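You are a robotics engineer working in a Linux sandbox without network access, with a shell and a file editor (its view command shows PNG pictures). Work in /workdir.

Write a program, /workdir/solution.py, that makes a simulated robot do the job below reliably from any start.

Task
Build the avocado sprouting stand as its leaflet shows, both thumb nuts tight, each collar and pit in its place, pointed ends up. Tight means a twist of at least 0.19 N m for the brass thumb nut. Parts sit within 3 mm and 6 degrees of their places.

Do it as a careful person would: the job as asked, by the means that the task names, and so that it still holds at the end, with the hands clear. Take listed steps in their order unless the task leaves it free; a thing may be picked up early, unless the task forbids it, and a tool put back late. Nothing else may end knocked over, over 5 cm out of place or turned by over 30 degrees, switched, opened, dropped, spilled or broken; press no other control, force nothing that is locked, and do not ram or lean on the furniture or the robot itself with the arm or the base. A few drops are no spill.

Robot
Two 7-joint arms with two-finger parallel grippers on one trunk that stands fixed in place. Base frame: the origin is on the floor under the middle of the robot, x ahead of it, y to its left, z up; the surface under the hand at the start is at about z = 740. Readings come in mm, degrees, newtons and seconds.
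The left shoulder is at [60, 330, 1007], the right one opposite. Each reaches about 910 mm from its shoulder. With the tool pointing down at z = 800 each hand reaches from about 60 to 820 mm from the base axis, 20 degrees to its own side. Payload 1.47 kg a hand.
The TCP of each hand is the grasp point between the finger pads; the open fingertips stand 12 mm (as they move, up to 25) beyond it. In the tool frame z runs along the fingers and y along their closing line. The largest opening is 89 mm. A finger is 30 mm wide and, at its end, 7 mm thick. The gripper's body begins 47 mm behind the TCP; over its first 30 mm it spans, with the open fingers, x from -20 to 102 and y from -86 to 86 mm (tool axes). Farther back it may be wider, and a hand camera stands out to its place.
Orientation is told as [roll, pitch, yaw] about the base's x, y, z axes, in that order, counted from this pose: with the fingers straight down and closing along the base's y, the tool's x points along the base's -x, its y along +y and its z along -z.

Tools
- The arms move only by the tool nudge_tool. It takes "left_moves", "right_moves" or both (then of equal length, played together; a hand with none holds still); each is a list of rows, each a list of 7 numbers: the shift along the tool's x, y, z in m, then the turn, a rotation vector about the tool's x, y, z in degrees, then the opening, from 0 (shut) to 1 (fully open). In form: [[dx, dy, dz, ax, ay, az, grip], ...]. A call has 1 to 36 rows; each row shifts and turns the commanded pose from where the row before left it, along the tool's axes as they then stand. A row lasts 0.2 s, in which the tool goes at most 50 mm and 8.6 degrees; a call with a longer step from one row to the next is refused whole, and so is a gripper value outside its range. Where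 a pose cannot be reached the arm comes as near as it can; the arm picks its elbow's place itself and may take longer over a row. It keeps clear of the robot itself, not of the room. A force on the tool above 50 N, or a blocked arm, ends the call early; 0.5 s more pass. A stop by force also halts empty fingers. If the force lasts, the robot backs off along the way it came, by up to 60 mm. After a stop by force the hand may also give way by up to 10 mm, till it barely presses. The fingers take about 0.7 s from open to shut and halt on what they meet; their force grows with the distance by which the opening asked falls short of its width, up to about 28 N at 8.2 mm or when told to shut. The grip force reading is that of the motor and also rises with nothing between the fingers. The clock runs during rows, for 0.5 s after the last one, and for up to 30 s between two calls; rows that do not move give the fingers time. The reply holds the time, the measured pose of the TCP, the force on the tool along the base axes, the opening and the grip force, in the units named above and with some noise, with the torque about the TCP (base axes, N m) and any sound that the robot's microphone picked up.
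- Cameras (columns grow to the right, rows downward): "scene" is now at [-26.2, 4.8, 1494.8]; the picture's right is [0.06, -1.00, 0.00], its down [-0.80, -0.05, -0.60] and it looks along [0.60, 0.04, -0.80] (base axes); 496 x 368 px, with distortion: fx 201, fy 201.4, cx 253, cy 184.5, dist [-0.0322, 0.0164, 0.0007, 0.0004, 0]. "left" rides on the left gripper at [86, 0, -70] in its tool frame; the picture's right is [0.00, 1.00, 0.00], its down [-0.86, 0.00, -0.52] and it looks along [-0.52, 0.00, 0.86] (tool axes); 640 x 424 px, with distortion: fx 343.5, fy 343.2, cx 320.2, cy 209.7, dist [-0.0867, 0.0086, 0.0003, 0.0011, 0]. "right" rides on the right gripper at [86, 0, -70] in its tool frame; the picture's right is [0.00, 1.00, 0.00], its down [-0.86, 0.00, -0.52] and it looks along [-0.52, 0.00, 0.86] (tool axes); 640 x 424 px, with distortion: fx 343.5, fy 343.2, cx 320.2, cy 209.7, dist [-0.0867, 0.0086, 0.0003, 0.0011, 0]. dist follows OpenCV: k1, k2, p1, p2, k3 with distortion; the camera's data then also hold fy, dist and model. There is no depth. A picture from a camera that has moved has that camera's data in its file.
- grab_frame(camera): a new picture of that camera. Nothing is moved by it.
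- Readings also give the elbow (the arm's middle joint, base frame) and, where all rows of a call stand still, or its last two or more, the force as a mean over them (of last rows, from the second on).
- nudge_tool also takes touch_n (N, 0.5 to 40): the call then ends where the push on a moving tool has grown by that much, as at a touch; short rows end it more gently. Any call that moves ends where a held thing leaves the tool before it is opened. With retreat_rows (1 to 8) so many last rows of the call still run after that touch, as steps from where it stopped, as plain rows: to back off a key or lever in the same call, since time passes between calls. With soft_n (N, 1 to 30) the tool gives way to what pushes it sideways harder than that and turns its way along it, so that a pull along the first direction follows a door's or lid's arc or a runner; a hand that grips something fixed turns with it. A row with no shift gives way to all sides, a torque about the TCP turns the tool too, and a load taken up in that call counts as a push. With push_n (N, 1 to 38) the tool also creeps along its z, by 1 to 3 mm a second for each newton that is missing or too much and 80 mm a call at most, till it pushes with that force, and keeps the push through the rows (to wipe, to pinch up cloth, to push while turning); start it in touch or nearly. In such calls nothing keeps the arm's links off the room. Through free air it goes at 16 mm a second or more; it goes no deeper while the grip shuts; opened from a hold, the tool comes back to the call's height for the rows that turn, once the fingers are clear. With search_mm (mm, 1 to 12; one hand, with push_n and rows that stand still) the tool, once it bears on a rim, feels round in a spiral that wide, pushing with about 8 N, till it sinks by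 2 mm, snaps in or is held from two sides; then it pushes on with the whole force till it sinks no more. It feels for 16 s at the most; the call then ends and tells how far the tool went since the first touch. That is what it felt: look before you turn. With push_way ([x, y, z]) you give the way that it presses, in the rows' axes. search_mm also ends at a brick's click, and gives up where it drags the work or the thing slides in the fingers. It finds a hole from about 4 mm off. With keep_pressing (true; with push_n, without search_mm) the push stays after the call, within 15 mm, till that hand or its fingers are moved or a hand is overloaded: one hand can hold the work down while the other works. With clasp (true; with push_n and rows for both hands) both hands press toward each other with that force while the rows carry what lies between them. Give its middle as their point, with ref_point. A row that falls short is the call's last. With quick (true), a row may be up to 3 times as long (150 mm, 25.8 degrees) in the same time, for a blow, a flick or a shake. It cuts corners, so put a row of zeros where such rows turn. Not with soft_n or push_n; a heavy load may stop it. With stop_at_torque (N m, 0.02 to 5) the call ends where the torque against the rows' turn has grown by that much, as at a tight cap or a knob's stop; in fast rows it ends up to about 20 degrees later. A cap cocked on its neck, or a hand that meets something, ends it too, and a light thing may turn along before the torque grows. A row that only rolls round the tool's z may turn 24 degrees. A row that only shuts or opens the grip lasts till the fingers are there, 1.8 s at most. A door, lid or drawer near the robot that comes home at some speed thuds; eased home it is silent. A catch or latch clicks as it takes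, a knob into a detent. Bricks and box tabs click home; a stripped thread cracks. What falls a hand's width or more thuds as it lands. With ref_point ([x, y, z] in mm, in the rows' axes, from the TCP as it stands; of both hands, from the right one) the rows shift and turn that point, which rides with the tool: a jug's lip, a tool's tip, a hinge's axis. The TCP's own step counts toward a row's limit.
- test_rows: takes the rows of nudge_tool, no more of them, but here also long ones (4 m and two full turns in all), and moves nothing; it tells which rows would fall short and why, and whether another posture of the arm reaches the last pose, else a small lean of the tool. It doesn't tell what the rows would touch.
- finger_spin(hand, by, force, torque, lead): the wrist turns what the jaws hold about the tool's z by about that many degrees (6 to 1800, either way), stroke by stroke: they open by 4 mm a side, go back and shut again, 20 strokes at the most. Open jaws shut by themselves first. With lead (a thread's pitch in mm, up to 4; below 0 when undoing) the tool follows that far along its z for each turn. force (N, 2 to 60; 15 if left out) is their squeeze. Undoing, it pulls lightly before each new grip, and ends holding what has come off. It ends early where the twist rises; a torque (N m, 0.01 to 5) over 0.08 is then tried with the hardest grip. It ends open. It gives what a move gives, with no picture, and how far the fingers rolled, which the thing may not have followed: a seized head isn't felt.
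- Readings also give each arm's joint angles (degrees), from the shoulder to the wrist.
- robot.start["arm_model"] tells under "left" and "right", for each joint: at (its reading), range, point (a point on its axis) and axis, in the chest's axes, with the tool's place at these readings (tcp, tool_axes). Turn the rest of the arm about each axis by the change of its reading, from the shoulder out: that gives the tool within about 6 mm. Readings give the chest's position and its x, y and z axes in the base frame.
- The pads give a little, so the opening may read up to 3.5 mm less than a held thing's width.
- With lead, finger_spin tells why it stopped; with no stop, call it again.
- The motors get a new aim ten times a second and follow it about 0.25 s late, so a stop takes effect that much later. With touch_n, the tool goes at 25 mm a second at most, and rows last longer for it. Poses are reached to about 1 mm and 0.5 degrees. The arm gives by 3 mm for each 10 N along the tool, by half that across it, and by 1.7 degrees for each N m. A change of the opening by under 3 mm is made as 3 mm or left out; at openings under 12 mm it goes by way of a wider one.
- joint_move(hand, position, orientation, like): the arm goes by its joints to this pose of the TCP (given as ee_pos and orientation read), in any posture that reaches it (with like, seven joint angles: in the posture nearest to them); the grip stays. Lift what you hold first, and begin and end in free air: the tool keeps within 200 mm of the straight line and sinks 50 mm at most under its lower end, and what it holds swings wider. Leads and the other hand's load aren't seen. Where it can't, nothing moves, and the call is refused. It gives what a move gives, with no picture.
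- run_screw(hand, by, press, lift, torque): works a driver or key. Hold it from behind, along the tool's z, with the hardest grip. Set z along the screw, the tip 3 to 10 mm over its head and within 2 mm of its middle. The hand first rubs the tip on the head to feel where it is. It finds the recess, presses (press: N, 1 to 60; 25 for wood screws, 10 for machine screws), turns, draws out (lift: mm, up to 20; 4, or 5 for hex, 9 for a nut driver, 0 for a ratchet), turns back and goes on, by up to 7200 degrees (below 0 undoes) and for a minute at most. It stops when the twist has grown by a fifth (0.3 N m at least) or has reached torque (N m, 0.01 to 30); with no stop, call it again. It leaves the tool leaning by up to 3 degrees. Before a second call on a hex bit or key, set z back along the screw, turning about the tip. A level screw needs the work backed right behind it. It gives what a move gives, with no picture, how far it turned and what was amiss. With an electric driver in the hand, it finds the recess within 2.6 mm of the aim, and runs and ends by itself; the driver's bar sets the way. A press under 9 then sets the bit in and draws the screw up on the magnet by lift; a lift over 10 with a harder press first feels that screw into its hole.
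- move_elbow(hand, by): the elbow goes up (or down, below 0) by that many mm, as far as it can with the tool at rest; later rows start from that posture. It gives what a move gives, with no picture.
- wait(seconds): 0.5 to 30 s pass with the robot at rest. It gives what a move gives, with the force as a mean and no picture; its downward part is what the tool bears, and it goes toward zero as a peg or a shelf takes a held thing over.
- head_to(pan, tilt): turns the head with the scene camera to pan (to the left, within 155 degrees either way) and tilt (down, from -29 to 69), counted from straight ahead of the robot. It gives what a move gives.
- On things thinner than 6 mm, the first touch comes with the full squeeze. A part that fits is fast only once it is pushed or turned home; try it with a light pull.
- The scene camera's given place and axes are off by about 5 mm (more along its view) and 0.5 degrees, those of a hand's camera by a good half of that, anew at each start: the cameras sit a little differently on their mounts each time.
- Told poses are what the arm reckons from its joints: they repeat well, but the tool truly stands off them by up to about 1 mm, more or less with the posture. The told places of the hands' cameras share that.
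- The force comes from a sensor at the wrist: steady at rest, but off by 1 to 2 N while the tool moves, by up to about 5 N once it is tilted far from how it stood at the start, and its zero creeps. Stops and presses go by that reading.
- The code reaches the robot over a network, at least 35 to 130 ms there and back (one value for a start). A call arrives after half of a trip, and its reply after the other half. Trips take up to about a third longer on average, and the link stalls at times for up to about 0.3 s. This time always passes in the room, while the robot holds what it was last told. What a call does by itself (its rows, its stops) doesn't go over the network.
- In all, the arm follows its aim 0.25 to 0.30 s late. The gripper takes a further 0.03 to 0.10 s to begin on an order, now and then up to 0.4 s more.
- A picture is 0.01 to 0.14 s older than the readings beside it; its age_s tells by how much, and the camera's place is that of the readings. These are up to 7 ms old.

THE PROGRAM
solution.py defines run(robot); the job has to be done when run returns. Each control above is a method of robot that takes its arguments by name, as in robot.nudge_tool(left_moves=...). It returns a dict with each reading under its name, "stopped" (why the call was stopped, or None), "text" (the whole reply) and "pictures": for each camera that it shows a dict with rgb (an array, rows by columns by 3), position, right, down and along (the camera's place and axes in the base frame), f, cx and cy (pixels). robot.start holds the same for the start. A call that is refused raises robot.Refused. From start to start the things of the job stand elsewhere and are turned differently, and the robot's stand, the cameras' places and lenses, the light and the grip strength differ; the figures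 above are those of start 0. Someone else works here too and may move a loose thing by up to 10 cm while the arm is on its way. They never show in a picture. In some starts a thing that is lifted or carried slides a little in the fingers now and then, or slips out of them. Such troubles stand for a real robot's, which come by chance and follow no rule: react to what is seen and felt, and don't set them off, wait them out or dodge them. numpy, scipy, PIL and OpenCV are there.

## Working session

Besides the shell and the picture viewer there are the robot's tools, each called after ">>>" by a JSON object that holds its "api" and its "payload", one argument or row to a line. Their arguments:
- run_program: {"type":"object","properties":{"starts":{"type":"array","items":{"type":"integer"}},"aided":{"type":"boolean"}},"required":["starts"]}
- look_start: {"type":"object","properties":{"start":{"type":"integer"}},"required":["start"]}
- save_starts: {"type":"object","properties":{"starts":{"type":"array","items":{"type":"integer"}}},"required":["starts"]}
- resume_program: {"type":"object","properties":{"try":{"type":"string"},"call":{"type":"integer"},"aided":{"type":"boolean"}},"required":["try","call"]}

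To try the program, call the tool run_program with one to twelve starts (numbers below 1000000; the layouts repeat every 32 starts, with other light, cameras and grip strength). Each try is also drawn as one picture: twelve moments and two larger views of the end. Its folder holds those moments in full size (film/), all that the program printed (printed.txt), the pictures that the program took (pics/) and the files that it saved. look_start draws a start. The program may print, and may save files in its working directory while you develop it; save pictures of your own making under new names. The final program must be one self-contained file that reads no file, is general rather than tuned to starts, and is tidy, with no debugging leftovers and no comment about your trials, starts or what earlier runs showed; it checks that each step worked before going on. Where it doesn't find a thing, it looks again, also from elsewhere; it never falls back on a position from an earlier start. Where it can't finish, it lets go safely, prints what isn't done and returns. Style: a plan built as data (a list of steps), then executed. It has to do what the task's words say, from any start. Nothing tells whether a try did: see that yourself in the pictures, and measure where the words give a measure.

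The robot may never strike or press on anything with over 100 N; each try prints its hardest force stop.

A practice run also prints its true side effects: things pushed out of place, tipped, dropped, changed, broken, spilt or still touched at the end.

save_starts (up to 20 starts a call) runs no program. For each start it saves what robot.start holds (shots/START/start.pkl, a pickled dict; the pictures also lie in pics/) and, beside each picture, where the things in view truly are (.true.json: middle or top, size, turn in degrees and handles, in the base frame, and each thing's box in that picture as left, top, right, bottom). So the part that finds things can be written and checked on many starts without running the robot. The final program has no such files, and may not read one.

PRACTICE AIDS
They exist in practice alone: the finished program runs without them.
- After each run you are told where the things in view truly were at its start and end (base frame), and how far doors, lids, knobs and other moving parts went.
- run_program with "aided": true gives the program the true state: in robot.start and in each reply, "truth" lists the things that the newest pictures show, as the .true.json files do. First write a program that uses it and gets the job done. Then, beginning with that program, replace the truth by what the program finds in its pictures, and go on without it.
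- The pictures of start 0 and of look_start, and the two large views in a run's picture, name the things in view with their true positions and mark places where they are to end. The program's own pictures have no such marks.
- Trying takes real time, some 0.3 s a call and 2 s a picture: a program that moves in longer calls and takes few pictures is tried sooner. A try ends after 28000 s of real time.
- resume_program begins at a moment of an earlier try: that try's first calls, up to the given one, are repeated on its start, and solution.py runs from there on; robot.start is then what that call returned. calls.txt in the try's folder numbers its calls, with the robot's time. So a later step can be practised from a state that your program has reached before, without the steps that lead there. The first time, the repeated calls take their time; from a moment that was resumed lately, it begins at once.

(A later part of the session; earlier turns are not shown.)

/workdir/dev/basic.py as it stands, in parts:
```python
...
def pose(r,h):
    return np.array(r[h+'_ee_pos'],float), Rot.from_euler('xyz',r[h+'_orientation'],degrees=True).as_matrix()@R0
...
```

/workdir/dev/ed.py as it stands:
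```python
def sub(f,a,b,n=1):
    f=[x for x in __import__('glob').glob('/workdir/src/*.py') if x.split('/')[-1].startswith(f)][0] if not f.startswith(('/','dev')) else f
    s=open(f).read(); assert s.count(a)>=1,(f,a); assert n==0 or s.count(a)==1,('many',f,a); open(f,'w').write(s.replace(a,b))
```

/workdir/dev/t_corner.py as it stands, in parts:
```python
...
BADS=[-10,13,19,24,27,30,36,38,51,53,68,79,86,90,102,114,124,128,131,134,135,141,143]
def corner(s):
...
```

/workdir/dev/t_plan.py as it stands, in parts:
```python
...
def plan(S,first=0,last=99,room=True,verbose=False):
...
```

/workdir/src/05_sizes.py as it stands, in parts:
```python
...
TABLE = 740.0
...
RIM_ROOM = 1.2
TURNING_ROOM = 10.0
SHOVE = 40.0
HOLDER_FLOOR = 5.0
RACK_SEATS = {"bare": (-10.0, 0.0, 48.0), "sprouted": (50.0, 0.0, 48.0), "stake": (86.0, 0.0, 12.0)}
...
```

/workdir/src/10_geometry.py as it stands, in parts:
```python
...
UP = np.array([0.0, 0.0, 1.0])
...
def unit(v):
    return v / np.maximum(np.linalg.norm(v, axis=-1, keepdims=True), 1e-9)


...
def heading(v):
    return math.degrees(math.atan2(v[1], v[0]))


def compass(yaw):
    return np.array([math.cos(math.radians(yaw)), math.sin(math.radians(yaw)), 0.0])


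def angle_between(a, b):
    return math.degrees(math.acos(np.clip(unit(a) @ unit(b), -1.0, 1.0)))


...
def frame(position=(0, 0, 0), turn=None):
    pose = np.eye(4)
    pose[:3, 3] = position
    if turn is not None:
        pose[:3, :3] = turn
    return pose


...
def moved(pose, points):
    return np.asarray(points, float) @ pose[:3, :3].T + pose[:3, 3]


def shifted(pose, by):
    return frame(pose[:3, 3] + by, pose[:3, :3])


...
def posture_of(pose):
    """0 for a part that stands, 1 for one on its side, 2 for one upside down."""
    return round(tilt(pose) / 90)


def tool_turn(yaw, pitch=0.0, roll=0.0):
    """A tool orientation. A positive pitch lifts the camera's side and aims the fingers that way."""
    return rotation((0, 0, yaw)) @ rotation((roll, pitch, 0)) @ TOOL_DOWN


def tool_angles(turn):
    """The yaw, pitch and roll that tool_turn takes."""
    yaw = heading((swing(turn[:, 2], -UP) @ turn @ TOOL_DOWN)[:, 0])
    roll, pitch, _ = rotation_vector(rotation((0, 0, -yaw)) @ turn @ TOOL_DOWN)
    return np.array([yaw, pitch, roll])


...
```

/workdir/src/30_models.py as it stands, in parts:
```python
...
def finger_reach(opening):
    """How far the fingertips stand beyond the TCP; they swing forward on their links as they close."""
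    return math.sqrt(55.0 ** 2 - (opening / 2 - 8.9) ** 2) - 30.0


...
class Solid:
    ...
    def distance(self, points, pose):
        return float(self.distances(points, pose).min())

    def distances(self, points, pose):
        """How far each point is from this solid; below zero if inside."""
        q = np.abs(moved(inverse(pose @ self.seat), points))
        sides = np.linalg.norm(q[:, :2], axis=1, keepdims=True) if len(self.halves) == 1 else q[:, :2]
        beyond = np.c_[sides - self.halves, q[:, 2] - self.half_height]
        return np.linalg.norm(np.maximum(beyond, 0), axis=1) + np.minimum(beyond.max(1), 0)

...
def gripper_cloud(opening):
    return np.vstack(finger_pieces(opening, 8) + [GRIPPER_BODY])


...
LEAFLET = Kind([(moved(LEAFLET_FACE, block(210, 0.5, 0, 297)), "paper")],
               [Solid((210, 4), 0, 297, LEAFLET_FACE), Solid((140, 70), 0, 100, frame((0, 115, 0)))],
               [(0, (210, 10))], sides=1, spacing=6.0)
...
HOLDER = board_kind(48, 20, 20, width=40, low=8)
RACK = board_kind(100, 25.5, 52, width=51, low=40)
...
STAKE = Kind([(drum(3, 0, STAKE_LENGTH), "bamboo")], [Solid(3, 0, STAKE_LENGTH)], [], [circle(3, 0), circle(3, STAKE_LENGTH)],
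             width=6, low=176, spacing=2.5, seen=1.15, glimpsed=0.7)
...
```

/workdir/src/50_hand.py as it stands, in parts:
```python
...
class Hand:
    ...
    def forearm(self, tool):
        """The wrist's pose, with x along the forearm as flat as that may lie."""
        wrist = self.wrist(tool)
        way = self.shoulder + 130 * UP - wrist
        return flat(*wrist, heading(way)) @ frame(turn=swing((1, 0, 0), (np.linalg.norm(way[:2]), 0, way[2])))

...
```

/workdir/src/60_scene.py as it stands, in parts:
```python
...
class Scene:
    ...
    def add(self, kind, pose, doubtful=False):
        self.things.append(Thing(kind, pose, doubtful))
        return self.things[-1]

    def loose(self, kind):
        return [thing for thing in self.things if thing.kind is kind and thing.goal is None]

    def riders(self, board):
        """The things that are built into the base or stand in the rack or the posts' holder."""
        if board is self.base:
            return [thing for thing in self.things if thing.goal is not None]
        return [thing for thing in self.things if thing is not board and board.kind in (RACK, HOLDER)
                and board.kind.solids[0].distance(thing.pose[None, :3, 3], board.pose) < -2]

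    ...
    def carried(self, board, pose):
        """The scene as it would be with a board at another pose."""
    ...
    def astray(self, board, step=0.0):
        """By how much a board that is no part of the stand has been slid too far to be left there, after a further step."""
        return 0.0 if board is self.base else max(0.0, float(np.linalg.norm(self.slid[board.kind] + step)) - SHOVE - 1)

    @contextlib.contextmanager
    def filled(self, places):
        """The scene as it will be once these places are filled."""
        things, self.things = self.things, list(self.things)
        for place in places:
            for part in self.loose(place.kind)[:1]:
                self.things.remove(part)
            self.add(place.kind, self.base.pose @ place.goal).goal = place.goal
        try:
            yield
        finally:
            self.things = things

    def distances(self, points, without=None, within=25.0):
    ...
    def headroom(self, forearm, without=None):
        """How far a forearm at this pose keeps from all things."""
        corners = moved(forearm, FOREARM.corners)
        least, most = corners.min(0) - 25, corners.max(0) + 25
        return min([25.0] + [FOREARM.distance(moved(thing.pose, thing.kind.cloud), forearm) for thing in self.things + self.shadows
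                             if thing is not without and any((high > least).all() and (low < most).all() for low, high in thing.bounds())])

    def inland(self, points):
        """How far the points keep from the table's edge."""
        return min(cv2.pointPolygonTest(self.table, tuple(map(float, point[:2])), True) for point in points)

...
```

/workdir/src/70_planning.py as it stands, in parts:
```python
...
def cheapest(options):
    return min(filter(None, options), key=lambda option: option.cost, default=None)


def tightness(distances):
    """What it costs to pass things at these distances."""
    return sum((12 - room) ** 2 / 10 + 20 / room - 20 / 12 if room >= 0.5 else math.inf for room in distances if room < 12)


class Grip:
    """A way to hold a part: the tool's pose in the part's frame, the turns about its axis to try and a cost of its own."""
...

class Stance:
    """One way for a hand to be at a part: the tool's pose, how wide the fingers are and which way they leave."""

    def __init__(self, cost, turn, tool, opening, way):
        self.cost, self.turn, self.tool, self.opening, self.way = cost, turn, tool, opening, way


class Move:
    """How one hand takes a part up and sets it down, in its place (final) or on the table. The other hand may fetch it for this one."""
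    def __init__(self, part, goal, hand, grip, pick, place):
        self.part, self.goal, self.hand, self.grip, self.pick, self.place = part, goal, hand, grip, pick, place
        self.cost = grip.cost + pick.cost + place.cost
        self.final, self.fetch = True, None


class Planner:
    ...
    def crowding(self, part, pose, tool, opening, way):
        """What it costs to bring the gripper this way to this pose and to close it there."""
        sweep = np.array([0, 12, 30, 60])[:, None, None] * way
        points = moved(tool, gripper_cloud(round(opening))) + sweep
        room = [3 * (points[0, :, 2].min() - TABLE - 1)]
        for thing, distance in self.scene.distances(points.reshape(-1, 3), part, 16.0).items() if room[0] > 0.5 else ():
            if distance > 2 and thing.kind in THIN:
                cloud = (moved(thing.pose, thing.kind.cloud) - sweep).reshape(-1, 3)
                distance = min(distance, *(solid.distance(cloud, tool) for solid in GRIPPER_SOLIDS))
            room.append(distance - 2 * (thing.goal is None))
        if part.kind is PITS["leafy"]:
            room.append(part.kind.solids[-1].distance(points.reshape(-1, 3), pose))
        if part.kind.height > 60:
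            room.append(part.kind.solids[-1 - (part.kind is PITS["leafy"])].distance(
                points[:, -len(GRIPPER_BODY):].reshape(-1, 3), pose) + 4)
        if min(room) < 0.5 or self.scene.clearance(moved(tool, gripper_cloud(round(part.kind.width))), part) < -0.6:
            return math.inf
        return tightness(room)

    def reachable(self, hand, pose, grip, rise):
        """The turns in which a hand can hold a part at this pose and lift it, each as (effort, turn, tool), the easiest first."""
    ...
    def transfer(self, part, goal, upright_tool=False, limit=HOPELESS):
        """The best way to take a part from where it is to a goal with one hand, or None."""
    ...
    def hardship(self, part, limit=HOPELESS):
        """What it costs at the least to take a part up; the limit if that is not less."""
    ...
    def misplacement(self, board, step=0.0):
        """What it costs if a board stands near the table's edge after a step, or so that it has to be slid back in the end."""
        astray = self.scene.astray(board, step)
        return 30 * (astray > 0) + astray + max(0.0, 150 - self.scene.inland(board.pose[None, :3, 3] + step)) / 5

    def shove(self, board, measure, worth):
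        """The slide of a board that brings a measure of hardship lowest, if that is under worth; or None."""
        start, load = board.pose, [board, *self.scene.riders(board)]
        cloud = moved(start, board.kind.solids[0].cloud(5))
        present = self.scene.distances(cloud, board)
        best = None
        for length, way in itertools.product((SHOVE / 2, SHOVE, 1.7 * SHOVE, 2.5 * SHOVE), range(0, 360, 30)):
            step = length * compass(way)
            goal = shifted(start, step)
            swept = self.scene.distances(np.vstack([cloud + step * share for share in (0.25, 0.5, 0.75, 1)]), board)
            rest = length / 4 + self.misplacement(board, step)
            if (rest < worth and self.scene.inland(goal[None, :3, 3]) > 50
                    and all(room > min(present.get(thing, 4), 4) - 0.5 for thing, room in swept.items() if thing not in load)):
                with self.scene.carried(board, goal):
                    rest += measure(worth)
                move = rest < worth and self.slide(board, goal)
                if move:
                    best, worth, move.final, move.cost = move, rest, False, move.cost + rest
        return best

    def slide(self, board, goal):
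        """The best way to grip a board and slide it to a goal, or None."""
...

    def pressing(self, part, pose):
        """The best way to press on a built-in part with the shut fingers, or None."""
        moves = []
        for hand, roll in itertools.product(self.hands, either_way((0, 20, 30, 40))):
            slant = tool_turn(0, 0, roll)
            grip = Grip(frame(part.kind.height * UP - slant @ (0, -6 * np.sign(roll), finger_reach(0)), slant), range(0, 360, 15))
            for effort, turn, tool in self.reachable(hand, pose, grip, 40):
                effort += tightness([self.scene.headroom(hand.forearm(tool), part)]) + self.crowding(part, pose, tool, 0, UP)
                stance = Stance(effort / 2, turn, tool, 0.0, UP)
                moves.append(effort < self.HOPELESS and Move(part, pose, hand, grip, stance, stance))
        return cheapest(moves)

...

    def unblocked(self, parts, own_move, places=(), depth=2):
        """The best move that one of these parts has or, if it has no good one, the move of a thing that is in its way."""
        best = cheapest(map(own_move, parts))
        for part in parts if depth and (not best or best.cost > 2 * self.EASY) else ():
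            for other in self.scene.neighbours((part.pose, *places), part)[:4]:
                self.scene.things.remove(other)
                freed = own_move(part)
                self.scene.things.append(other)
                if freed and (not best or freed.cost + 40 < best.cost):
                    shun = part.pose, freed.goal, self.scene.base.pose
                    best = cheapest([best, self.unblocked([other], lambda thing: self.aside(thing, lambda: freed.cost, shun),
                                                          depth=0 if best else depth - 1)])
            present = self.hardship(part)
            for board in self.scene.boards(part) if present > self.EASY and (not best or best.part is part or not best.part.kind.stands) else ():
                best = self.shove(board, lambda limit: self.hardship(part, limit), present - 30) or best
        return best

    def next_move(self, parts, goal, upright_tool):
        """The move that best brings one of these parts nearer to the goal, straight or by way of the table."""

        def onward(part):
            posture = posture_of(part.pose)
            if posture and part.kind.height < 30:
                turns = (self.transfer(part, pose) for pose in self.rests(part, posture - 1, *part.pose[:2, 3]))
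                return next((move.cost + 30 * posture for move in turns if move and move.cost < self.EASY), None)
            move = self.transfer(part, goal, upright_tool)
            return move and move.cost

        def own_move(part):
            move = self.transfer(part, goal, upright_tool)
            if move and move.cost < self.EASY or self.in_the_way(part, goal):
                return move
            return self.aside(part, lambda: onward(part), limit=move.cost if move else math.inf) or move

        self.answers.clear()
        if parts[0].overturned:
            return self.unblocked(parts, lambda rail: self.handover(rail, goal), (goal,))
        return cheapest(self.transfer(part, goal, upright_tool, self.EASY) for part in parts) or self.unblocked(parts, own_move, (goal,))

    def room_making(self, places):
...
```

```bash
cd /workdir; cat src/75_looking.py; cat dev/resume.py; cat dev/ed.py
```

```text
# ---------------------------------------------------------------- getting about and looking

SIDE_VIEWS = (-110, 110)


class Lookout:
    """Moves the hands over the table and keeps the scene up to date with their cameras."""

    def __init__(self, robot, places):
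        self.link = Link(robot)
        self.hands = [Hand(self.link, "left", 1), Hand(self.link, "right", -1)]
        self.scene = Scene(places)
        self.planner = Planner(self.scene, self.hands)
        self.stand_just_found = False
        self.shifts = itertools.cycle(((-40, 60), (40, -50), (0, 0), (-90, -40), (20, 110)))

    def lose(self, part, why):
        if part is self.scene.base:
            part.doubtful = True
        else:
            self.scene.forget(part)
        return Trouble(why)

    def check_grip(self, hand, stopped=None):
        if hand.part and (hand.opening < hand.asked + 2.5 or "left the tool" in (stopped or "")):
            part, hand.part, hand.way_out = hand.part, None, UP
            part.pose = hand.pose @ hand.hold
            raise self.lose(part, "the part slipped out of the fingers")

    def loosen_up(self, hand):
        """Give an arm a roomy posture again. A wrist that is bent to its end gets free by turning the tool upright."""
        for _ in range(3):
            hand.play(self.planner.route(hand, hand.rest))
            if hand.pose[2, 3] > hand.rest[2, 3] - 20:
                break
            hand.move(frame(hand.aim[:3, 3] + 30 * UP, tool_turn(tool_angles(hand.aim[:3, :3])[0], 0)))
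        hand.reset()

    def travel(self, hand, goal):
        if hand.cramped() and not hand.part:
            self.loosen_up(hand)
        stopped = hand.play(self.planner.route(hand, goal))
        self.check_grip(hand, stopped)
        miss = as_six(inverse(goal) @ hand.pose)
        if stopped or np.linalg.norm(miss[:3]) > 6 or np.linalg.norm(miss[3:]) > 3:
            hand.strained = True
            raise Trouble(f"the {hand.name} hand did not get to its pose ({stopped or 'out of reach'})")

    def park(self, hand):
        if gap(hand.aim, hand.parking) > 20:
            self.travel(hand, hand.parking)

    def go(self, hand, goal):
        """Take a hand to a pose by a free way, with the other hand out of it."""
        self.park(self.hands[hand is self.hands[0]])
        self.travel(hand, goal)

    def look_from(self, hand, tool):
        """A picture from this pose, or from as near as the arm and the things around allow."""
        hand.asked = FULL_OPENING
        tool = hand.within_reach(tool, 20)
        while min(self.scene.clearance(moved(tool, gripper_cloud(round(FULL_OPENING)))), self.scene.headroom(hand.forearm(tool))) < 18:
            tool = hand.within_reach(shifted(tool, 10 * UP), 20)
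        self.go(hand, tool)
        return hand.picture()

    def look_around(self, hand, point, twists, pitch=0.0):
        """Pictures from several sides, with the fingers over a point."""
        ahead = heading(point - hand.shoulder) + 180
        twists = sorted(twists, reverse=hand.twist(hand.aim) > 0)
        return [self.look_from(hand, frame(point, tool_turn(ahead + twist, pitch))) for twist in twists]

    def nearer_hand(self, point):
        """The hand that is nearer to a point; one that is out of its parking place counts as a little nearer."""
        return min(self.hands, key=lambda hand: np.linalg.norm(point - hand.shoulder) - 40 * (gap(hand.aim, hand.parking) > 20))

    def look_over(self, part):
        """Pictures of a part from above and from several sides."""
        cloud = moved(part.pose, part.kind.cloud)
        point = np.r_[cloud[:, :2].mean(0), cloud[:, 2].max() + 60]
        return self.look_around(self.nearer_hand(point), point, (-100, 0, 100))

    def look_aslant(self, pit):
        """Pictures of a seated pit from its sides, which show how it leans. The fingers stay above any leaves."""
        point = moved(pit.pose, (0, 0, PIT_BELLY)) + (135 if pit.kind is PITS["leafy"] else 50) * UP
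        return self.look_around(self.nearer_hand(point), point, SIDE_VIEWS, -20)

    def overview(self, shift=(0, 0)):
        """Pictures straight down on the whole table."""
        turn = tool_turn(180, 31)
        return [self.look_from(hand, frame((x + shift[0], (y + shift[1]) * hand.side, 1150) - turn @ CAMERA_SEAT, turn))
                for hand in self.hands for x, y in ((450, 330), (740, 330), (690, 50), (450, 50))]

    def find_base(self):
        """Look over the table, from other places each time, till the stand's base shows. Gives its pose and the pictures."""
        for shift in ((0, 0), *itertools.islice(self.shifts, 3)):
            pictures = self.overview(shift)
            for pose in self.scene.chart(pictures).find_base():
                return flat(*pose[:2, 3], TABLE, heading(pose[:, 0])), pictures
        raise Trouble("the stand's base is not in sight")

    def survey(self):
        """Find the stand's base, calibrate the cameras on it and find the parts."""
        for hand in self.hands:
            hand.set_opening(FULL_OPENING)
            hand.reset()
        base, pictures = self.find_base()
        around = [picture for hand in self.hands[::-1]
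                  for picture in self.look_around(hand, np.r_[base[:2, 3], 985], (-135, -45, 45, 135))]
        base, agreement = calibrate(around + pictures[2:4] + pictures[6:8], [hand.mount for hand in self.hands], base)
        if agreement < 0.5:
            raise Trouble("the cameras' views of the base do not agree")
        for hand in self.hands:
            hand.aim = hand.pose
        for picture in pictures:
            picture.recalibrated()
        self.scene.base = self.scene.add(BASE, Views(pictures + around).facing(BASE, base))
        self.scene.take_stock(pictures + around)

    def look_for(self, kind):
        """Look over the table again if any part is missing, then closely where it was lost, and go on till one of this kind is found."""
        mirages = []
        for part in list(self.scene.things):
            if part.doubtful and not part.lost and not self.examine(part):
                self.scene.forget(part)
        for _ in range(4):
            for part in self.scene.take_stock(self.overview(next(self.shifts)), mirages) if self.scene.incomplete() else ():
                if not self.examine(part):
                    self.scene.things.remove(part)
                    mirages.append(part)
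            while self.scene.shadows:
                shadow = self.scene.shadows.pop()
                if self.scene.missing(shadow.kind) and not self.examine(self.scene.add(shadow.kind, shadow.pose, doubtful=True)):
                    self.scene.things.pop()
            if self.scene.loose(kind):
                return
        raise Trouble("the part is nowhere in sight")

    def examine(self, part):
        """Find out from close by how a part lies that may have fallen or rolled. Gives whether it is there."""
        for _ in range(2):
            before, pictures = part.pose, self.look_over(part)
            pose, merit = self.scene.search(self.scene.views(pictures, part), part.kind, before)
            if merit < part.kind.seen:
                return False
            part.pose = pose
            if gap(pose, before) < 50:
                break
        if part.kind is RAIL:
            views = self.scene.views(pictures, part)
            part.pose = views.facing(RAIL, part.pose, QUARTERS)
            part.overturned = views.stake_hole(RAIL, part.pose) != QUARTERS[0]
        part.doubtful = False
        return True

    def look_at(self, hand, part):
        """Measure a loose part from where the hand is. Gives how far it is from where it was thought to be, or None if unseen."""
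        kind, picture = self.scene.kind_of(part), hand.picture()
        leeway = 0.02 if kind is not RAIL and tilt(part.pose) < 2 else 1.5 if kind is RAIL or kind.layer == "pit" else 0.4
        pose, merit = self.scene.views([picture], part).study(kind, part.pose, (6, 6, leeway, leeway, leeway, 4))
        if merit < kind.glimpsed:
            return None
        shift = float(np.linalg.norm(moved(pose, (0, 0, kind.middle)) - moved(part.pose, (0, 0, kind.middle))))
        if shift > 5 or not picture.flat:
            self.scene.carry(part, pose)
        return shift

    def measure_stand(self, pictures):
        """Take a new measure of the stand. Gives whether the pictures show it near where it was."""
        base = self.scene.base
        pose, agreement = self.scene.views(pictures, base).measure(self.scene.kind_of(base), base.pose, (2, 2, 0.01, 0.01, 0.01, 0.8))
        if agreement > 0.5 and (gap(pose, base.pose) > 5 or not pictures[0].flat):
            self.scene.carry(base, pose)
        return agreement > 0.5 or agreement > 0.3 and gap(pose, base.pose) < 1.5

    def check_stand(self, picture):
        if not self.measure_stand([picture]) and not self.stand_just_found:
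            self.scene.base.doubtful = True
            raise Trouble("the stand is not where it was")

    def find_stand(self):
        """Look for the stand after it has been shifted."""
        base = self.scene.base
        if not self.measure_stand(self.look_over(base)):
            pose, _ = self.find_base()
            self.scene.carry(base, max((pose, pose @ flat(0, 0, 0, 180)), key=lambda trial: trial[:3, 0] @ base.pose[:3, 0]))
            if not self.measure_stand(self.look_over(base)):
                raise Trouble("the stand is not in sight")
        base.doubtful, self.stand_just_found = False, True

    def measure_collar(self, pit_place, pictures):
        """The seat that a pit's collar offers, as the pictures show it."""
        collar = min((thing for thing in self.scene.things if thing.kind in COLLARS.values()),
                     key=lambda thing: gap(thing.pose, self.scene.base.pose @ pit_place))
        upright = flat(*collar.pose[:2, 3], TABLE + COLLAR_Z)
        pose, agreement = self.scene.views(pictures, collar).measure(collar.kind, upright, (1.5, 1.5, 0.02, 0.02, 0.02, 1))
        if agreement > 0.4:
            depth = unit(pictures[0].pose[:3, 2] * (1, 1, 0)) * pictures[0].flat
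            collar.pose = shifted(pose, depth * (depth @ (upright - pose)[:3, 3]))
        return frame((*collar.pose[:2, 3], TABLE + PIT_Z), self.scene.base.pose[:3, :3])

    def sits_right(self, part, pictures, lean):
        """Whether the pictures show a built-in part in its place. Its pose is noted if they show it at all."""
        self.measure_stand(pictures)
        views, middle = self.scene.views(pictures, part), (0, 0, part.kind.middle)
        goal = self.measure_collar(part.goal, pictures) if part.kind.layer == "pit" else self.scene.base.pose @ part.goal
        supposed = frame(goal[:3, 3], swing(part.pose[:3, 2], UP) @ part.pose[:3, :3])
        if part.kind.layer == "pit":
            pose, merit = views.study(part.kind, supposed, (1, 1, 1, 8, 8, 8))
        else:
            pose, merit = views.as_supposed(part.kind, supposed)
        if merit < part.kind.seen or part.kind is RAIL and views.stake_hole(RAIL, pose) != QUARTERS[0]:
            return False
        part.pose = pose
        return np.linalg.norm(moved(pose, middle) - moved(goal, middle)) < 3 and tilt(pose) < lean

    def confirm(self, part, lean, hand=None):
        """Make sure that a part sits in its place, at first from where a hand is; if it doesn't, it counts as loose again."""
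        pit = part.kind.layer == "pit"
        if hand and not pit and self.sits_right(part, [hand.picture()], lean):
            return
        if self.sits_right(part, self.look_aslant(part) if pit else self.look_over(part), lean):
            return
        part.goal, part.doubtful = None, not pit or gap(part.pose, self.scene.base.pose @ part.goal) > 3 or tilt(part.pose) < lean
        raise Trouble("the part does not sit right")
# resume.py RUN step|r|pN [laststep] [extra py|@file] -> builds solution.py, prints try/call   (pN: things as of picture N)
import sys,glob,pickle,base64,subprocess,os
run=glob.glob(f'/workdir/runs/{sys.argv[1]}*')[0]; a=sys.argv[2]; j=int(sys.argv[3]) if len(sys.argv)>3 else 99
rows=[l.split() for l in open(run+'/calls.txt') if l[0].isdigit()]
if a[0]=='p':
    p=pickle.load(open(f'{run}/p{int(a[1:]):03d}.pkl','rb')); off=len(rows)-p.get('total',len(rows))
    grabs=[k for k,r in enumerate(rows) if r[3]=='grab_frame']; npics=len(glob.glob(run+'/p[0-9]*.pkl')); k=grabs[len(grabs)-1-npics+int(a[1:])-1]
    while rows[k][3] in('grab_frame','test_rows'): k-=1
    n=[int(rows[k][0])]; t=float(rows[k][1])
    S=[(pickle.load(open(f,'rb')),f) for f in glob.glob(run+'/[sr][0-9]*.pkl')]; d,f=max((x for x in S if x[0]['t']<=t+.1),key=lambda x:x[0]['t']); i=int(f[-6:-4]) if f[-7]=='s' else -1
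    homes={}
    d['things']=[(nm,dict(pose=T,goal=g,doubtful=bool(g is None and abs(T[2,2])<.9 and nm!='leafy'),**({'home':homes[nm]} if homes.get(nm) is not None else {}))) for nm,T,g in p['things']]
    for h in d['hands']: h.pop('aim'); h.pop('asked')
    raw=pickle.dumps(d)
else:
    i=-1 if a=='r' else int(a)
    f=f'{run}/s{i:02d}.pkl' if i>=0 else [x for x in (f'{run}/r00.pkl',f'{run}/s00.pkl') if os.path.exists(x)][0]
    raw=open(f,'rb').read(); t=pickle.loads(raw)['t']
    n=[int(r[0]) for r in rows if abs(float(r[1])-t)<0.051 and r[3] not in('grab_frame','test_rows')]
x=f"Builder.survey=lambda b:_load(b,{base64.b64encode(raw)!r})\nPLAN[1:]=PLAN[{i+2}:{j+3}]\n"+"\n".join(open(a[1:]).read() if a[0]=='@' else a for a in sys.argv[4:])
subprocess.run(['/workdir/dev/build.sh','dev',x]); print('try',os.path.basename(run),'call',n,'step',i)
def sub(f,a,b,n=1):
    f=[x for x in __import__('glob').glob('/workdir/src/*.py') if x.split('/')[-1].startswith(f)][0] if not f.startswith(('/','dev')) else f
    s=open(f).read(); assert s.count(a)>=1,(f,a); assert n==0 or s.count(a)==1,('many',f,a); open(f,'w').write(s.replace(a,b))
```

```bash
cd /workdir && python - <<'P'
exec(open('dev/ed.py').read())
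sub('60','''        return 0.0 if board is self.base else max(0.0, float(np.linalg.norm(self.slid[board.kind] + step)) - SHOVE - 1)
''','''        return max(0.0, float(np.linalg.norm(self.slid[board.kind] + step)) - SHOVE - 1) if board.kind in (RACK, HOLDER) else 0.0

    @contextlib.contextmanager
    def cleared(self, gone):
        """The scene as it would be without these things."""
        things, self.things = self.things, [thing for thing in self.things if thing not in gone]
        try:
            yield
        finally:
            self.things = things
''')
sub('60','''        things, self.things = self.things, list(self.things)
        for place in places:
            for part in self.loose(place.kind)[:1]:
                self.things.remove(part)
            self.add(place.kind, self.base.pose @ place.goal).goal = place.goal
        try:
            yield
        finally:
            self.things = things
''','''        with self.cleared(()):
            for place in places:
                for part in self.loose(place.kind)[:1]:
                    self.things.remove(part)
                self.add(place.kind, self.base.pose @ place.goal).goal = place.goal
            yield
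''')
sub('70','''class Stance:
''','''def rake_with(turn):
    """A way to lay the shut fingers on a part's top: with their lowest edge a little beyond its middle."""
    edge = -np.sign(turn[2].round(3)) * (15, 7, finger_reach(0) - 1.5)
    return Grip(frame(11 * unit(turn[:, 2] * (1, 1, 0)) - 4 * UP - turn @ edge, turn), range(0, 360, 10), abs(edge[0]))


RAKES = [rake_with(tool_turn(0, *slant * np.array(way))) for slant in (45, 55, 65) for way in ((0, 1), (0, -1), (1, 0))]


class Stance:
''')
sub('70','''    def shove(self, board, measure, worth):
        """The slide of a board that brings a measure of hardship lowest, if that is under worth; or None."""
        start, load = board.pose, [board, *self.scene.riders(board)]
        cloud = moved(start, board.kind.solids[0].cloud(5))
        present = self.scene.distances(cloud, board)
        best = None
        for length, way in itertools.product((SHOVE / 2, SHOVE, 1.7 * SHOVE, 2.5 * SHOVE), range(0, 360, 30)):
            step = length * compass(way)
            goal = shifted(start, step)
            swept = self.scene.distances(np.vstack([cloud + step * share for share in (0.25, 0.5, 0.75, 1)]), board)
            rest = length / 4 + self.misplacement(board, step)
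            if (rest < worth and self.scene.inland(goal[None, :3, 3]) > 50
                    and all(room > min(present.get(thing, 4), 4) - 0.5 for thing, room in swept.items() if thing not in load)):
                with self.scene.carried(board, goal):
                    rest += measure(worth)
                move = rest < worth and self.slide(board, goal)
''','''    def shove(self, thing, measure, worth):
        """The slide of a board or a part that brings a measure of hardship lowest, if that is under worth; or None."""
        start, load = thing.pose, [thing, *self.scene.riders(thing)]
        cloud = moved(start, np.vstack([solid.cloud(5) for solid in thing.kind.solids]))
        present = self.scene.distances(cloud, thing)
        best = None
        for length, way in itertools.product((SHOVE / 2, SHOVE, 1.7 * SHOVE, 2.5 * SHOVE), range(0, 360, 30)):
            step = length * compass(way)
            goal = shifted(start, step)
            swept = self.scene.distances(np.vstack([cloud + step * share for share in (0.25, 0.5, 0.75, 1)]), thing)
            rest = length / 4 + self.misplacement(thing, step)
            if (rest < worth and self.scene.inland(goal[None, :3, 3]) > 50
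                    and all(room > min(present.get(other, 4), 4) - 0.5 for other, room in swept.items() if other not in load)):
                with self.scene.carried(thing, goal):
                    rest += measure(worth)
                move = rest < worth and (self.rake if thing.movable else self.slide)(thing, goal)
''')
sub('70','''    def pressing(self, part, pose):
''','''    def touching(self, hand, part, pose, tool, way):
        """What it costs to bring the shut fingers this way onto a part."""
        return tightness([self.scene.headroom(hand.forearm(tool), part)]) + self.crowding(part, pose, tool, 0, way)

    def rake(self, part, goal):
        """The best way to lay the shut fingers on a part, clear of any root and shoot, and to draw it back to a goal; or None."""
        step, best, limit = (goal - part.pose)[:3, 3], None, self.HOPELESS
        middle = moved(part.pose, (0, 0, part.kind.middle))
        top = frame(middle + (part.kind.width if posture_of(part.pose) == 1 else part.kind.height) / 2 * UP)
        for grip, hand in itertools.product(RAKES, self.hands) if top[2, 3] < TABLE + 55 else ():
            for effort, turn, tool in self.reachable(hand, top, grip, RAKE_ROOM):
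                effort += grip.cost + tightness(solid.distance(moved(tool, gripper_cloud(0)), part.pose) for solid in part.kind.solids[3:])
                for way in (UP, -tool[:3, 2]) if angle_between(step, -tool[:3, 2] * (1, 1, 0)) < 50 else ():
                    cost = effort
                    for share in (0, 1, 0.35, 0.7):
                        if cost < limit:
                            there = [shifted(pose, share * step) for pose in (part.pose, tool)]
                            cost = max(cost, effort + self.touching(hand, part, *there, UP if share else way))
                    if cost < limit:
                        stance = Stance((cost - grip.cost) / 2, turn, tool, 0.0, way)
                        best, limit = Move(part, goal, hand, grip, stance, stance), cost
        return best

    def pressing(self, part, pose):
''')
sub('70','''                effort += tightness([self.scene.headroom(hand.forearm(tool), part)]) + self.crowding(part, pose, tool, 0, UP)
''','''                effort += self.touching(hand, part, pose, tool, UP)
''')
sub('70','gripper_cloud(round(part.kind.width))), part) < -0.6','gripper_cloud(round(min(opening, part.kind.width)))), part) < -0.6')
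sub('70','''    def unblocked(self, parts, own_move, places=(), depth=2):
''','''    def drawing_out(self, part):
        """A move that draws a part to where it can be gripped or, first, one that slides the rack out of the way of that; or None."""
        racks = self.scene.loose(RACK)
        with self.scene.cleared([thing for rack in racks for thing in (rack, *self.scene.riders(rack)) if thing is not part]):
            free = self.shove(part, lambda limit: self.hardship(part, limit), self.HOPELESS)

        def measure(limit):
            move = self.rake(part, free.goal)
            with self.scene.carried(part, free.goal):
                return (move.cost + self.hardship(part)) / 2 if move else limit

        if not free:
            return None
        shoves = (self.shove(rack, measure, measure(2 * self.HOPELESS) - 30) for rack in racks)
        return cheapest(shoves) or self.rake(part, free.goal)

    def unblocked(self, parts, own_move, places=(), depth=2):
''')
sub('70','''                self.scene.things.remove(other)
                freed = own_move(part)
                self.scene.things.append(other)
''','''                with self.scene.cleared([other]):
                    freed = own_move(part)
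''')
sub('70','''        return cheapest(self.transfer(part, goal, upright_tool, self.EASY) for part in parts) or self.unblocked(parts, own_move, (goal,))
''','''        return (cheapest(self.transfer(part, goal, upright_tool, self.EASY) for part in parts) or self.unblocked(parts, own_move, (goal,))
                or cheapest(map(self.drawing_out, parts)))
''')
sub('70','''        self.final, self.fetch = True, None''','''        self.final, self.fetch = grip not in RAKES, None''')
sub('05','TURNING_ROOM = 10.0\n','TURNING_ROOM = 10.0\nRAKE_ROOM = 14.0\n')
P
cat > dev/t_rake.py <<'P'
import sys; sys.argv,Z=sys.argv[:1],sys.argv[1:]
exec(open('/workdir/dev/t_corner.py').read())
_desc=desc
def desc(m): return _desc(m) if m.grip not in RAKES else f'RAKE{(m.goal-m.pick.tool)[:2,3].round()}{tool_angles(m.pick.tool[:3,:3]).round()}az{heading(m.pick.tool[:3,2]):.0f}c{m.cost:.0f}'
def two(s):
    S,p,PL=corner(s); print(s,moved(p.pose,(0,0,17))[:2].round(),round(heading(p.pose[:3,2])),plan(S,13,15,False,True),flush=True)
two.__module__='__main__'
import multiprocessing as mp
with mp.Pool(2) as P: P.map(two,[int(z) for z in Z] or BADS,1)
P
export OMP_NUM_THREADS=1 OPENBLAS_NUM_THREADS=1; time timeout 570 python dev/t_rake.py -10 13 19 27 36 68
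```

```text
-10 [ 923. -191.] 48 FAIL leafy STAK:r10/10c17 [19s max 18]
13 [ 847. -142.] -136 RACK>T:r-0/-0c173[-87. -50.] RAKE[-19.  -6.][120.  -0. -55.]az30c66 leaf:r-23/70c73 STAK:l60/60c60 [54s max 37]
19 [ 889. -262.] 72 RAKE[-79. -16.][180.  45.   0.]az-0c31 RACK>T:r-0/-0c37[-35. -20.] leaf>T:r-10/-10c92 leaf:l-30/60c58 STAK:r10/10c13 [86s max 51]
27 [ 904. -251.] 31 RACK>T:r-0/-0c113[34. 59.] RAKE[-46. -65.][130.  -0. -55.]az40c52 leaf>T:r30/30c97 leaf:r-30/60c58 STAK:r10/10c17 [53s max 23]
68 [ 883. -215.] -123 FAIL leafy STAK:r10/10c15 [31s max 30]
36 [ 923. -270.] 56 RACK>T:r-0/-0c49[-17. -10.] RAKE[-109.  -14.][100.  -0. -45.]az10c48 leaf>T:r-10/-10c101 leaf:r-30/60c58 STAK:r10/10c13 [70s max 38]
real	2m54.426s
user	5m9.871s
sys	0m0.234s
```

```bash
cd /workdir && cat > dev/t_tmp.py <<'P'
import sys; sys.argv,Z=sys.argv[:1],sys.argv[1:]
exec(open('/workdir/dev/t_corner.py').read())
for s in map(int,Z):
  S,p,PL=corner(s); print(s,S.loose(LEAFLET)[0].pose[:2,3],S.table.round().tolist())
  with S.cleared(S.loose(RACK)+S.loose(STAKE)):
    start=p.pose; cloud=moved(start,np.vstack([x.cloud(5) for x in p.kind.solids])); print({NAME[id(t.kind)]:round(d) for t,d in S.distances(cloud,p).items()})
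    for w in (180,210,240,270):
        for L in (40,68,100,140):
            g=shifted(start,L*compass(w))
            with S.carried(p,g): h=PL.hardship(p)
            m=PL.rake(p,g)
            print(w,L,moved(g,(0,0,17))[:2].round(),'hard',round(h),'swept',[round(d) for d in S.distances(np.vstack([cloud+L*compass(w)*k for k in(.25,.5,.75,1)]),p).values()],m and (round(m.cost),tool_angles(m.pick.tool[:3,:3]).round(),round(heading(m.pick.tool[:3,2]))))
P
export OMP_NUM_THREADS=1 OPENBLAS_NUM_THREADS=1; time python dev/t_tmp.py -10 68
```

```text
-10 [806.35  38.11] [[1009.0, 87.0], [994.0, 498.0], [988.0, 645.0], [976.0, 657.0], [271.0, 657.0], [259.0, 645.0], [250.0, 468.0], [250.0, -369.0], [262.0, -381.0], [982.0, -381.0], [994.0, -369.0], [1009.0, -51.0]]
{'LEAFLET': 2}
180 40 [ 883. -191.] hard 170 swept [0] (40, array([110.,   0., -65.]), 20)
180 68 [ 855. -191.] hard 70 swept [-1] (72, array([110.,   0., -65.]), 20)
180 100 [ 823. -191.] hard 24 swept [-2] None
180 140 [ 783. -191.] hard 3 swept [-4] None
210 40 [ 889. -211.] hard 66 swept [6] (40, array([110.,   0., -65.]), 20)
210 68 [ 865. -225.] hard 14 swept [10] (40, array([110.,   0., -65.]), 20)
210 100 [ 837. -241.] hard 8 swept [13] (40, array([110.,   0., -65.]), 20)
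210 140 [ 802. -261.] hard 3 swept [18] (40, array([110.,   0., -65.]), 20)
240 40 [ 903. -225.] hard 170 swept [10] (40, array([110.,   0., -65.]), 20)
240 68 [ 889. -250.] hard 41 swept [16] (40, array([110.,   0., -65.]), 20)
240 100 [ 873. -277.] hard 23 swept [23] (40, array([110.,   0., -65.]), 20)
240 140 [ 853. -312.] hard 12 swept [25] (40, array([110.,   0., -65.]), 20)
270 40 [ 923. -231.] hard 170 swept [12] None
270 68 [ 923. -259.] hard 170 swept [19] None
270 100 [ 923. -291.] hard 170 swept [25] None
270 140 [ 923. -331.] hard 170 swept [25] None
68 [812.42  -1.17] [[1009.0, 63.0], [1003.0, 618.0], [976.0, 645.0], [946.0, 657.0], [268.0, 657.0], [256.0, 645.0], [250.0, 471.0], [250.0, -414.0], [262.0, -426.0], [274.0, -429.0], [979.0, -429.0], [991.0, -417.0], [1009.0, -45.0]]
{'LEAFLET': 23}
180 40 [ 843. -215.] hard 170 swept [8] None
180 68 [ 815. -215.] hard 12 swept [-4] None
180 100 [ 783. -215.] hard 7 swept [-4] None
180 140 [ 743. -215.] hard 7 swept [-4, 25] None
210 40 [ 848. -235.] hard 29 swept [22] None
210 68 [ 824. -249.] hard 8 swept [17] None
210 100 [ 796. -265.] hard 7 swept [9] None
210 140 [ 762. -285.] hard 6 swept [8] (129, array([-130.,   65.,    0.]), 50)
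240 40 [ 863. -249.] hard 59 swept [25] None
240 68 [ 849. -274.] hard 12 swept [25] (129, array([-130.,   65.,    0.]), 50)
240 100 [ 833. -301.] hard 8 swept [25] (129, array([-130.,   65.,    0.]), 50)
240 140 [ 813. -336.] hard 7 swept [25] (129, array([-130.,   65.,    0.]), 50)
270 40 [ 883. -255.] hard 55 swept [25] (129, array([-130.,   65.,    0.]), 50)
270 68 [ 883. -283.] hard 57 swept [25] (129, array([-130.,   65.,    0.]), 50)
270 100 [ 883. -315.] hard 65 swept [25] (129, array([-130.,   65.,    0.]), 50)
270 140 [ 883. -355.] hard 65 swept [25] (129, array([-130.,   65.,    0.]), 50)
real	0m23.654s
user	0m23.543s
sys	0m0.066s
```

```bash
cd /workdir && cat > dev/t_tmp.py <<'P'
import sys; sys.argv,Z=sys.argv[:1],sys.argv[1:]
exec(open('/workdir/dev/t_corner.py').read())
for s in map(int,Z):
  S,p,PL=corner(s); rack=S.loose(RACK)[0]; print([NAME[id(t.kind)] for t in S.riders(rack)],S.loose(STAKE)[0].pose[:3,3],rack.pose[:3,3])
  with S.cleared(S.loose(RACK)+S.loose(STAKE)):
    free=PL.shove(p,lambda limit: PL.hardship(p, limit), 170)
  print(free and (free.goal-p.pose)[:2,3])
  h=free.hand; st=(free.goal-p.pose)[:3,3]
  for w in (60,90,120,180,210,240,270):
    for L in (40,68,100):
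      with S.carried(rack,shifted(rack.pose,L*compass(w))):
        m=PL.rake(p,free.goal)
        print(w,L,m and round(m.cost),[({NAME[id(t.kind)]:round(d) for t,d in S.distances(moved(shifted(free.pick.tool,k*st),gripper_cloud(0)),p).items()},round(S.headroom(h.forearm(shifted(free.pick.tool,k*st))))) for k in (0,1)])
P
export OMP_NUM_THREADS=1 OPENBLAS_NUM_THREADS=1; time python dev/t_tmp.py -10
```

```text
['STAKE'] [ 736.25 -307.71  752.  ] [ 733.84 -223.16  740.69]
[-58.89 -34.  ]
60 40 None [({'LEAFLET': 10, 'RACK': 1, 'STAKE': 0}, 14), ({'LEAFLET': 25, 'RACK': -19, 'STAKE': 5}, 25)]
60 68 None [({'LEAFLET': 10, 'RACK': -2, 'STAKE': -1}, 25), ({'LEAFLET': 25, 'RACK': -24, 'STAKE': -2}, 25)]
60 100 None [({'LEAFLET': 10, 'RACK': -11, 'STAKE': -2}, 25), ({'LEAFLET': 25, 'RACK': -9, 'STAKE': 0}, 25)]
90 40 None [({'LEAFLET': 10, 'RACK': 8, 'STAKE': 6}, -3), ({'LEAFLET': 25, 'RACK': -11, 'STAKE': 1}, 25)]
90 68 None [({'LEAFLET': 10, 'RACK': 7, 'STAKE': 5}, -1), ({'LEAFLET': 25, 'RACK': -11, 'STAKE': 1}, 25)]
90 100 None [({'LEAFLET': 10, 'RACK': 7, 'STAKE': 6}, 2), ({'LEAFLET': 25, 'RACK': 1, 'STAKE': 0}, 25)]
120 40 None [({'LEAFLET': 10, 'RACK': 16, 'STAKE': 6}, -20), ({'LEAFLET': 25, 'RACK': -2, 'STAKE': 2}, 25)]
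120 68 None [({'LEAFLET': 10, 'RACK': 25, 'STAKE': 4}, -25), ({'LEAFLET': 25, 'RACK': -2, 'STAKE': 4}, 24)]
120 100 None [({'LEAFLET': 10, 'STAKE': 8}, -37), ({'LEAFLET': 25, 'RACK': 9, 'STAKE': 16}, 10)]
180 40 None [({'LEAFLET': 10, 'RACK': 25, 'STAKE': 8}, -33), ({'LEAFLET': 25, 'RACK': 3, 'STAKE': 0}, 14)]
180 68 None [({'LEAFLET': 10, 'STAKE': 9}, -36), ({'LEAFLET': 25, 'RACK': 15, 'STAKE': 8}, -8)]
180 100 None [({'LEAFLET': 10}, -39), ({'LEAFLET': 25, 'STAKE': -2}, -33)]
210 40 None [({'LEAFLET': 10, 'RACK': 25, 'STAKE': 5}, -24), ({'LEAFLET': 25, 'RACK': -2, 'STAKE': -1}, 18)]
210 68 None [({'LEAFLET': 10, 'STAKE': 25}, -24), ({'LEAFLET': 25, 'RACK': 8, 'STAKE': 3}, -2)]
210 100 None [({'LEAFLET': 10}, -22), ({'LEAFLET': 25, 'RACK': 22, 'STAKE': 4}, -24)]
240 40 None [({'LEAFLET': 10, 'RACK': 17, 'STAKE': 23}, -23), ({'LEAFLET': 25, 'RACK': -2, 'STAKE': 14}, 25)]
240 68 None [({'LEAFLET': 10, 'RACK': 25}, -25), ({'LEAFLET': 25, 'RACK': -1}, 16)]
240 100 None [({'LEAFLET': 10}, -25), ({'LEAFLET': 25, 'RACK': 6}, 4)]
270 40 None [({'LEAFLET': 10, 'RACK': 9}, -7), ({'LEAFLET': 25, 'RACK': -11, 'STAKE': 24}, 25)]
270 68 None [({'LEAFLET': 10, 'RACK': 10}, -8), ({'LEAFLET': 25, 'RACK': -11}, 25)]
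270 100 None [({'LEAFLET': 10, 'RACK': 15}, -8), ({'LEAFLET': 25, 'RACK': -11}, 25)]
real	0m14.534s
user	0m14.492s
sys	0m0.028s
```

```bash
cd /workdir && grep -l "MOVE STAKE.*final=False" runs/*/log.txt; grep -H "MOVE STAKE" runs/0[2-9]*/log.txt | grep -v " 75[12]\.[0-9 ]*\] \(left\|right\)" | cut -c1-200 | head -20
python - <<'P'
exec(open('dev/ed.py').read())
sub('70','range(0, 360, 10), abs(edge[0]))','range(0, 360, 5), abs(edge[0]))')
P
export OMP_NUM_THREADS=1 OPENBLAS_NUM_THREADS=1; time timeout 570 python dev/t_rake.py -10 68
```

```text
runs/019_start141/log.txt
runs/024_start184/log.txt
runs/024_start185/log.txt
runs/024_start189/log.txt
runs/025_start223/log.txt
runs/027_start244/log.txt
runs/021_start180/log.txt:  MOVE STAKE [ 746.8 -421.2  750.9] right final=True to [667.5 -75.9 746. ] cost 72 [164.  58.  -2.] c24 [125.  60.   0.] c48
runs/024_start184/log.txt:  MOVE STAKE [595.7  42.  765.8] left final=False to [360. 300. 743.] cost 101 [43. 13.  0.] c11 [90. 20.  0.] c20
runs/024_start184/log.txt:  MOVE STAKE [595.8  42.1 766.2] left final=False to [360. 300. 743.] cost 101 [43. 13.  0.] c10 [90. 20.  0.] c20
runs/024_start184/log.txt:  MOVE STAKE [360.2 296.6 743. ] left final=True to [654.3   6.3 746.1] cost 50 [ 90. -30.   0.] c23 [-161.   60.    0.] c27
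runs/024_start185/log.txt:  MOVE STAKE [ 692.4 -371.8  744.4] right final=False to [400. 140. 743.] cost 104 [159.   1.  -0.] c12 [-90.  -0.  -0.] c15
runs/024_start185/log.txt:  MOVE STAKE [400.1 138.4 742.9] left final=True to [667.4 -48.3 746. ] cost 63 [ 90. -30.   0.] c30 [170.  60.   0.] c32
runs/024_start189/log.txt:  MOVE STAKE [ 754.2 -403.8  744.3] right final=True to [649.6 -49.6 746. ] cost 60 [ 52. -30.   0.] c29 [170.  60.   0.] c31
runs/024_start189/log.txt:  MOVE STAKE [ 754.1 -403.5  743.2] right final=True to [649.6 -49.6 746. ] cost 72 [ 51. -30.   0.] c41 [170.  60.   0.] c31
runs/024_start189/log.txt:  MOVE STAKE [ 629.9 -560.2  742.5] right final=False to [ 400. -140.  743.] cost 108 [-128.    0.    0.] c17 [-90.   0.   0.] c15
runs/024_start189/log.txt:  MOVE STAKE [ 554.4 -132.7  749.9] right final=True to [649.6 -49.6 746. ] cost 51 [ 74. -32.  -0.] c19 [170.  60.   0.] c31
runs/024_start191/log.txt:  MOVE STAKE [ 743.4 -183.6  750.8] left final=True to [667.3 151.6 746. ] cost 60 [151.  59.   1.] c25 [75. 60.  0.] c35
runs/025_start195/log.txt:  MOVE STAKE [ 728.1 -259.1  750.7] left final=True to [666.1  53.4 746. ] cost 61 [135.  58.  -0.] c31 [89. 60.  0.] c30
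runs/025_start223/log.txt:  MOVE STAKE [399.4  99.3 743. ] left final=True to [666.3 150.  746. ] cost 56 [ 90. -30.  -0.] c24 [170.  60.   0.] c32
runs/026_start236/log.txt:  MOVE STAKE [720.   23.8 761.9] left final=True to [707.8  25.6 746. ] cost 22 [ 98.  34. -11.] c11 [100.  30.   0.] c12
runs/027_start244/log.txt:  MOVE STAKE [ 760.9 -472.7  743.1] right final=False to [ 400. -100.  743.] cost 127 [179.  20.  -0.] c19 [-90.  20.   0.] c19
runs/027_start244/log.txt:  MOVE STAKE [ 400.8 -100.1  743. ] right final=True to [666.3 -76.5 746. ] cost 58 [-90. -30.  -0.] c24 [175.  60.   0.] c34
runs/032_start286/log.txt:  MOVE STAKE [660.8 122.5 761.7] left final=True to [672.6 118.3 746.1] cost 22 [130.  22.   7.] c10 [83. 30.  0.] c12
68 [ 883. -215.] -123 FAIL leafy STAK:r10/10c15 [39s max 38]
-10 [ 923. -191.] 48 RACK>T:r0/0c179[-50. -87.] RAKE[-67. -45.][115.  -0. -55.]az25c58 leaf>T:r-20/-20c110 leaf:l-30/60c58 STAK:r10/10c16 [50s max 25]
real	0m50.726s
user	1m27.652s
sys	0m0.158s
```

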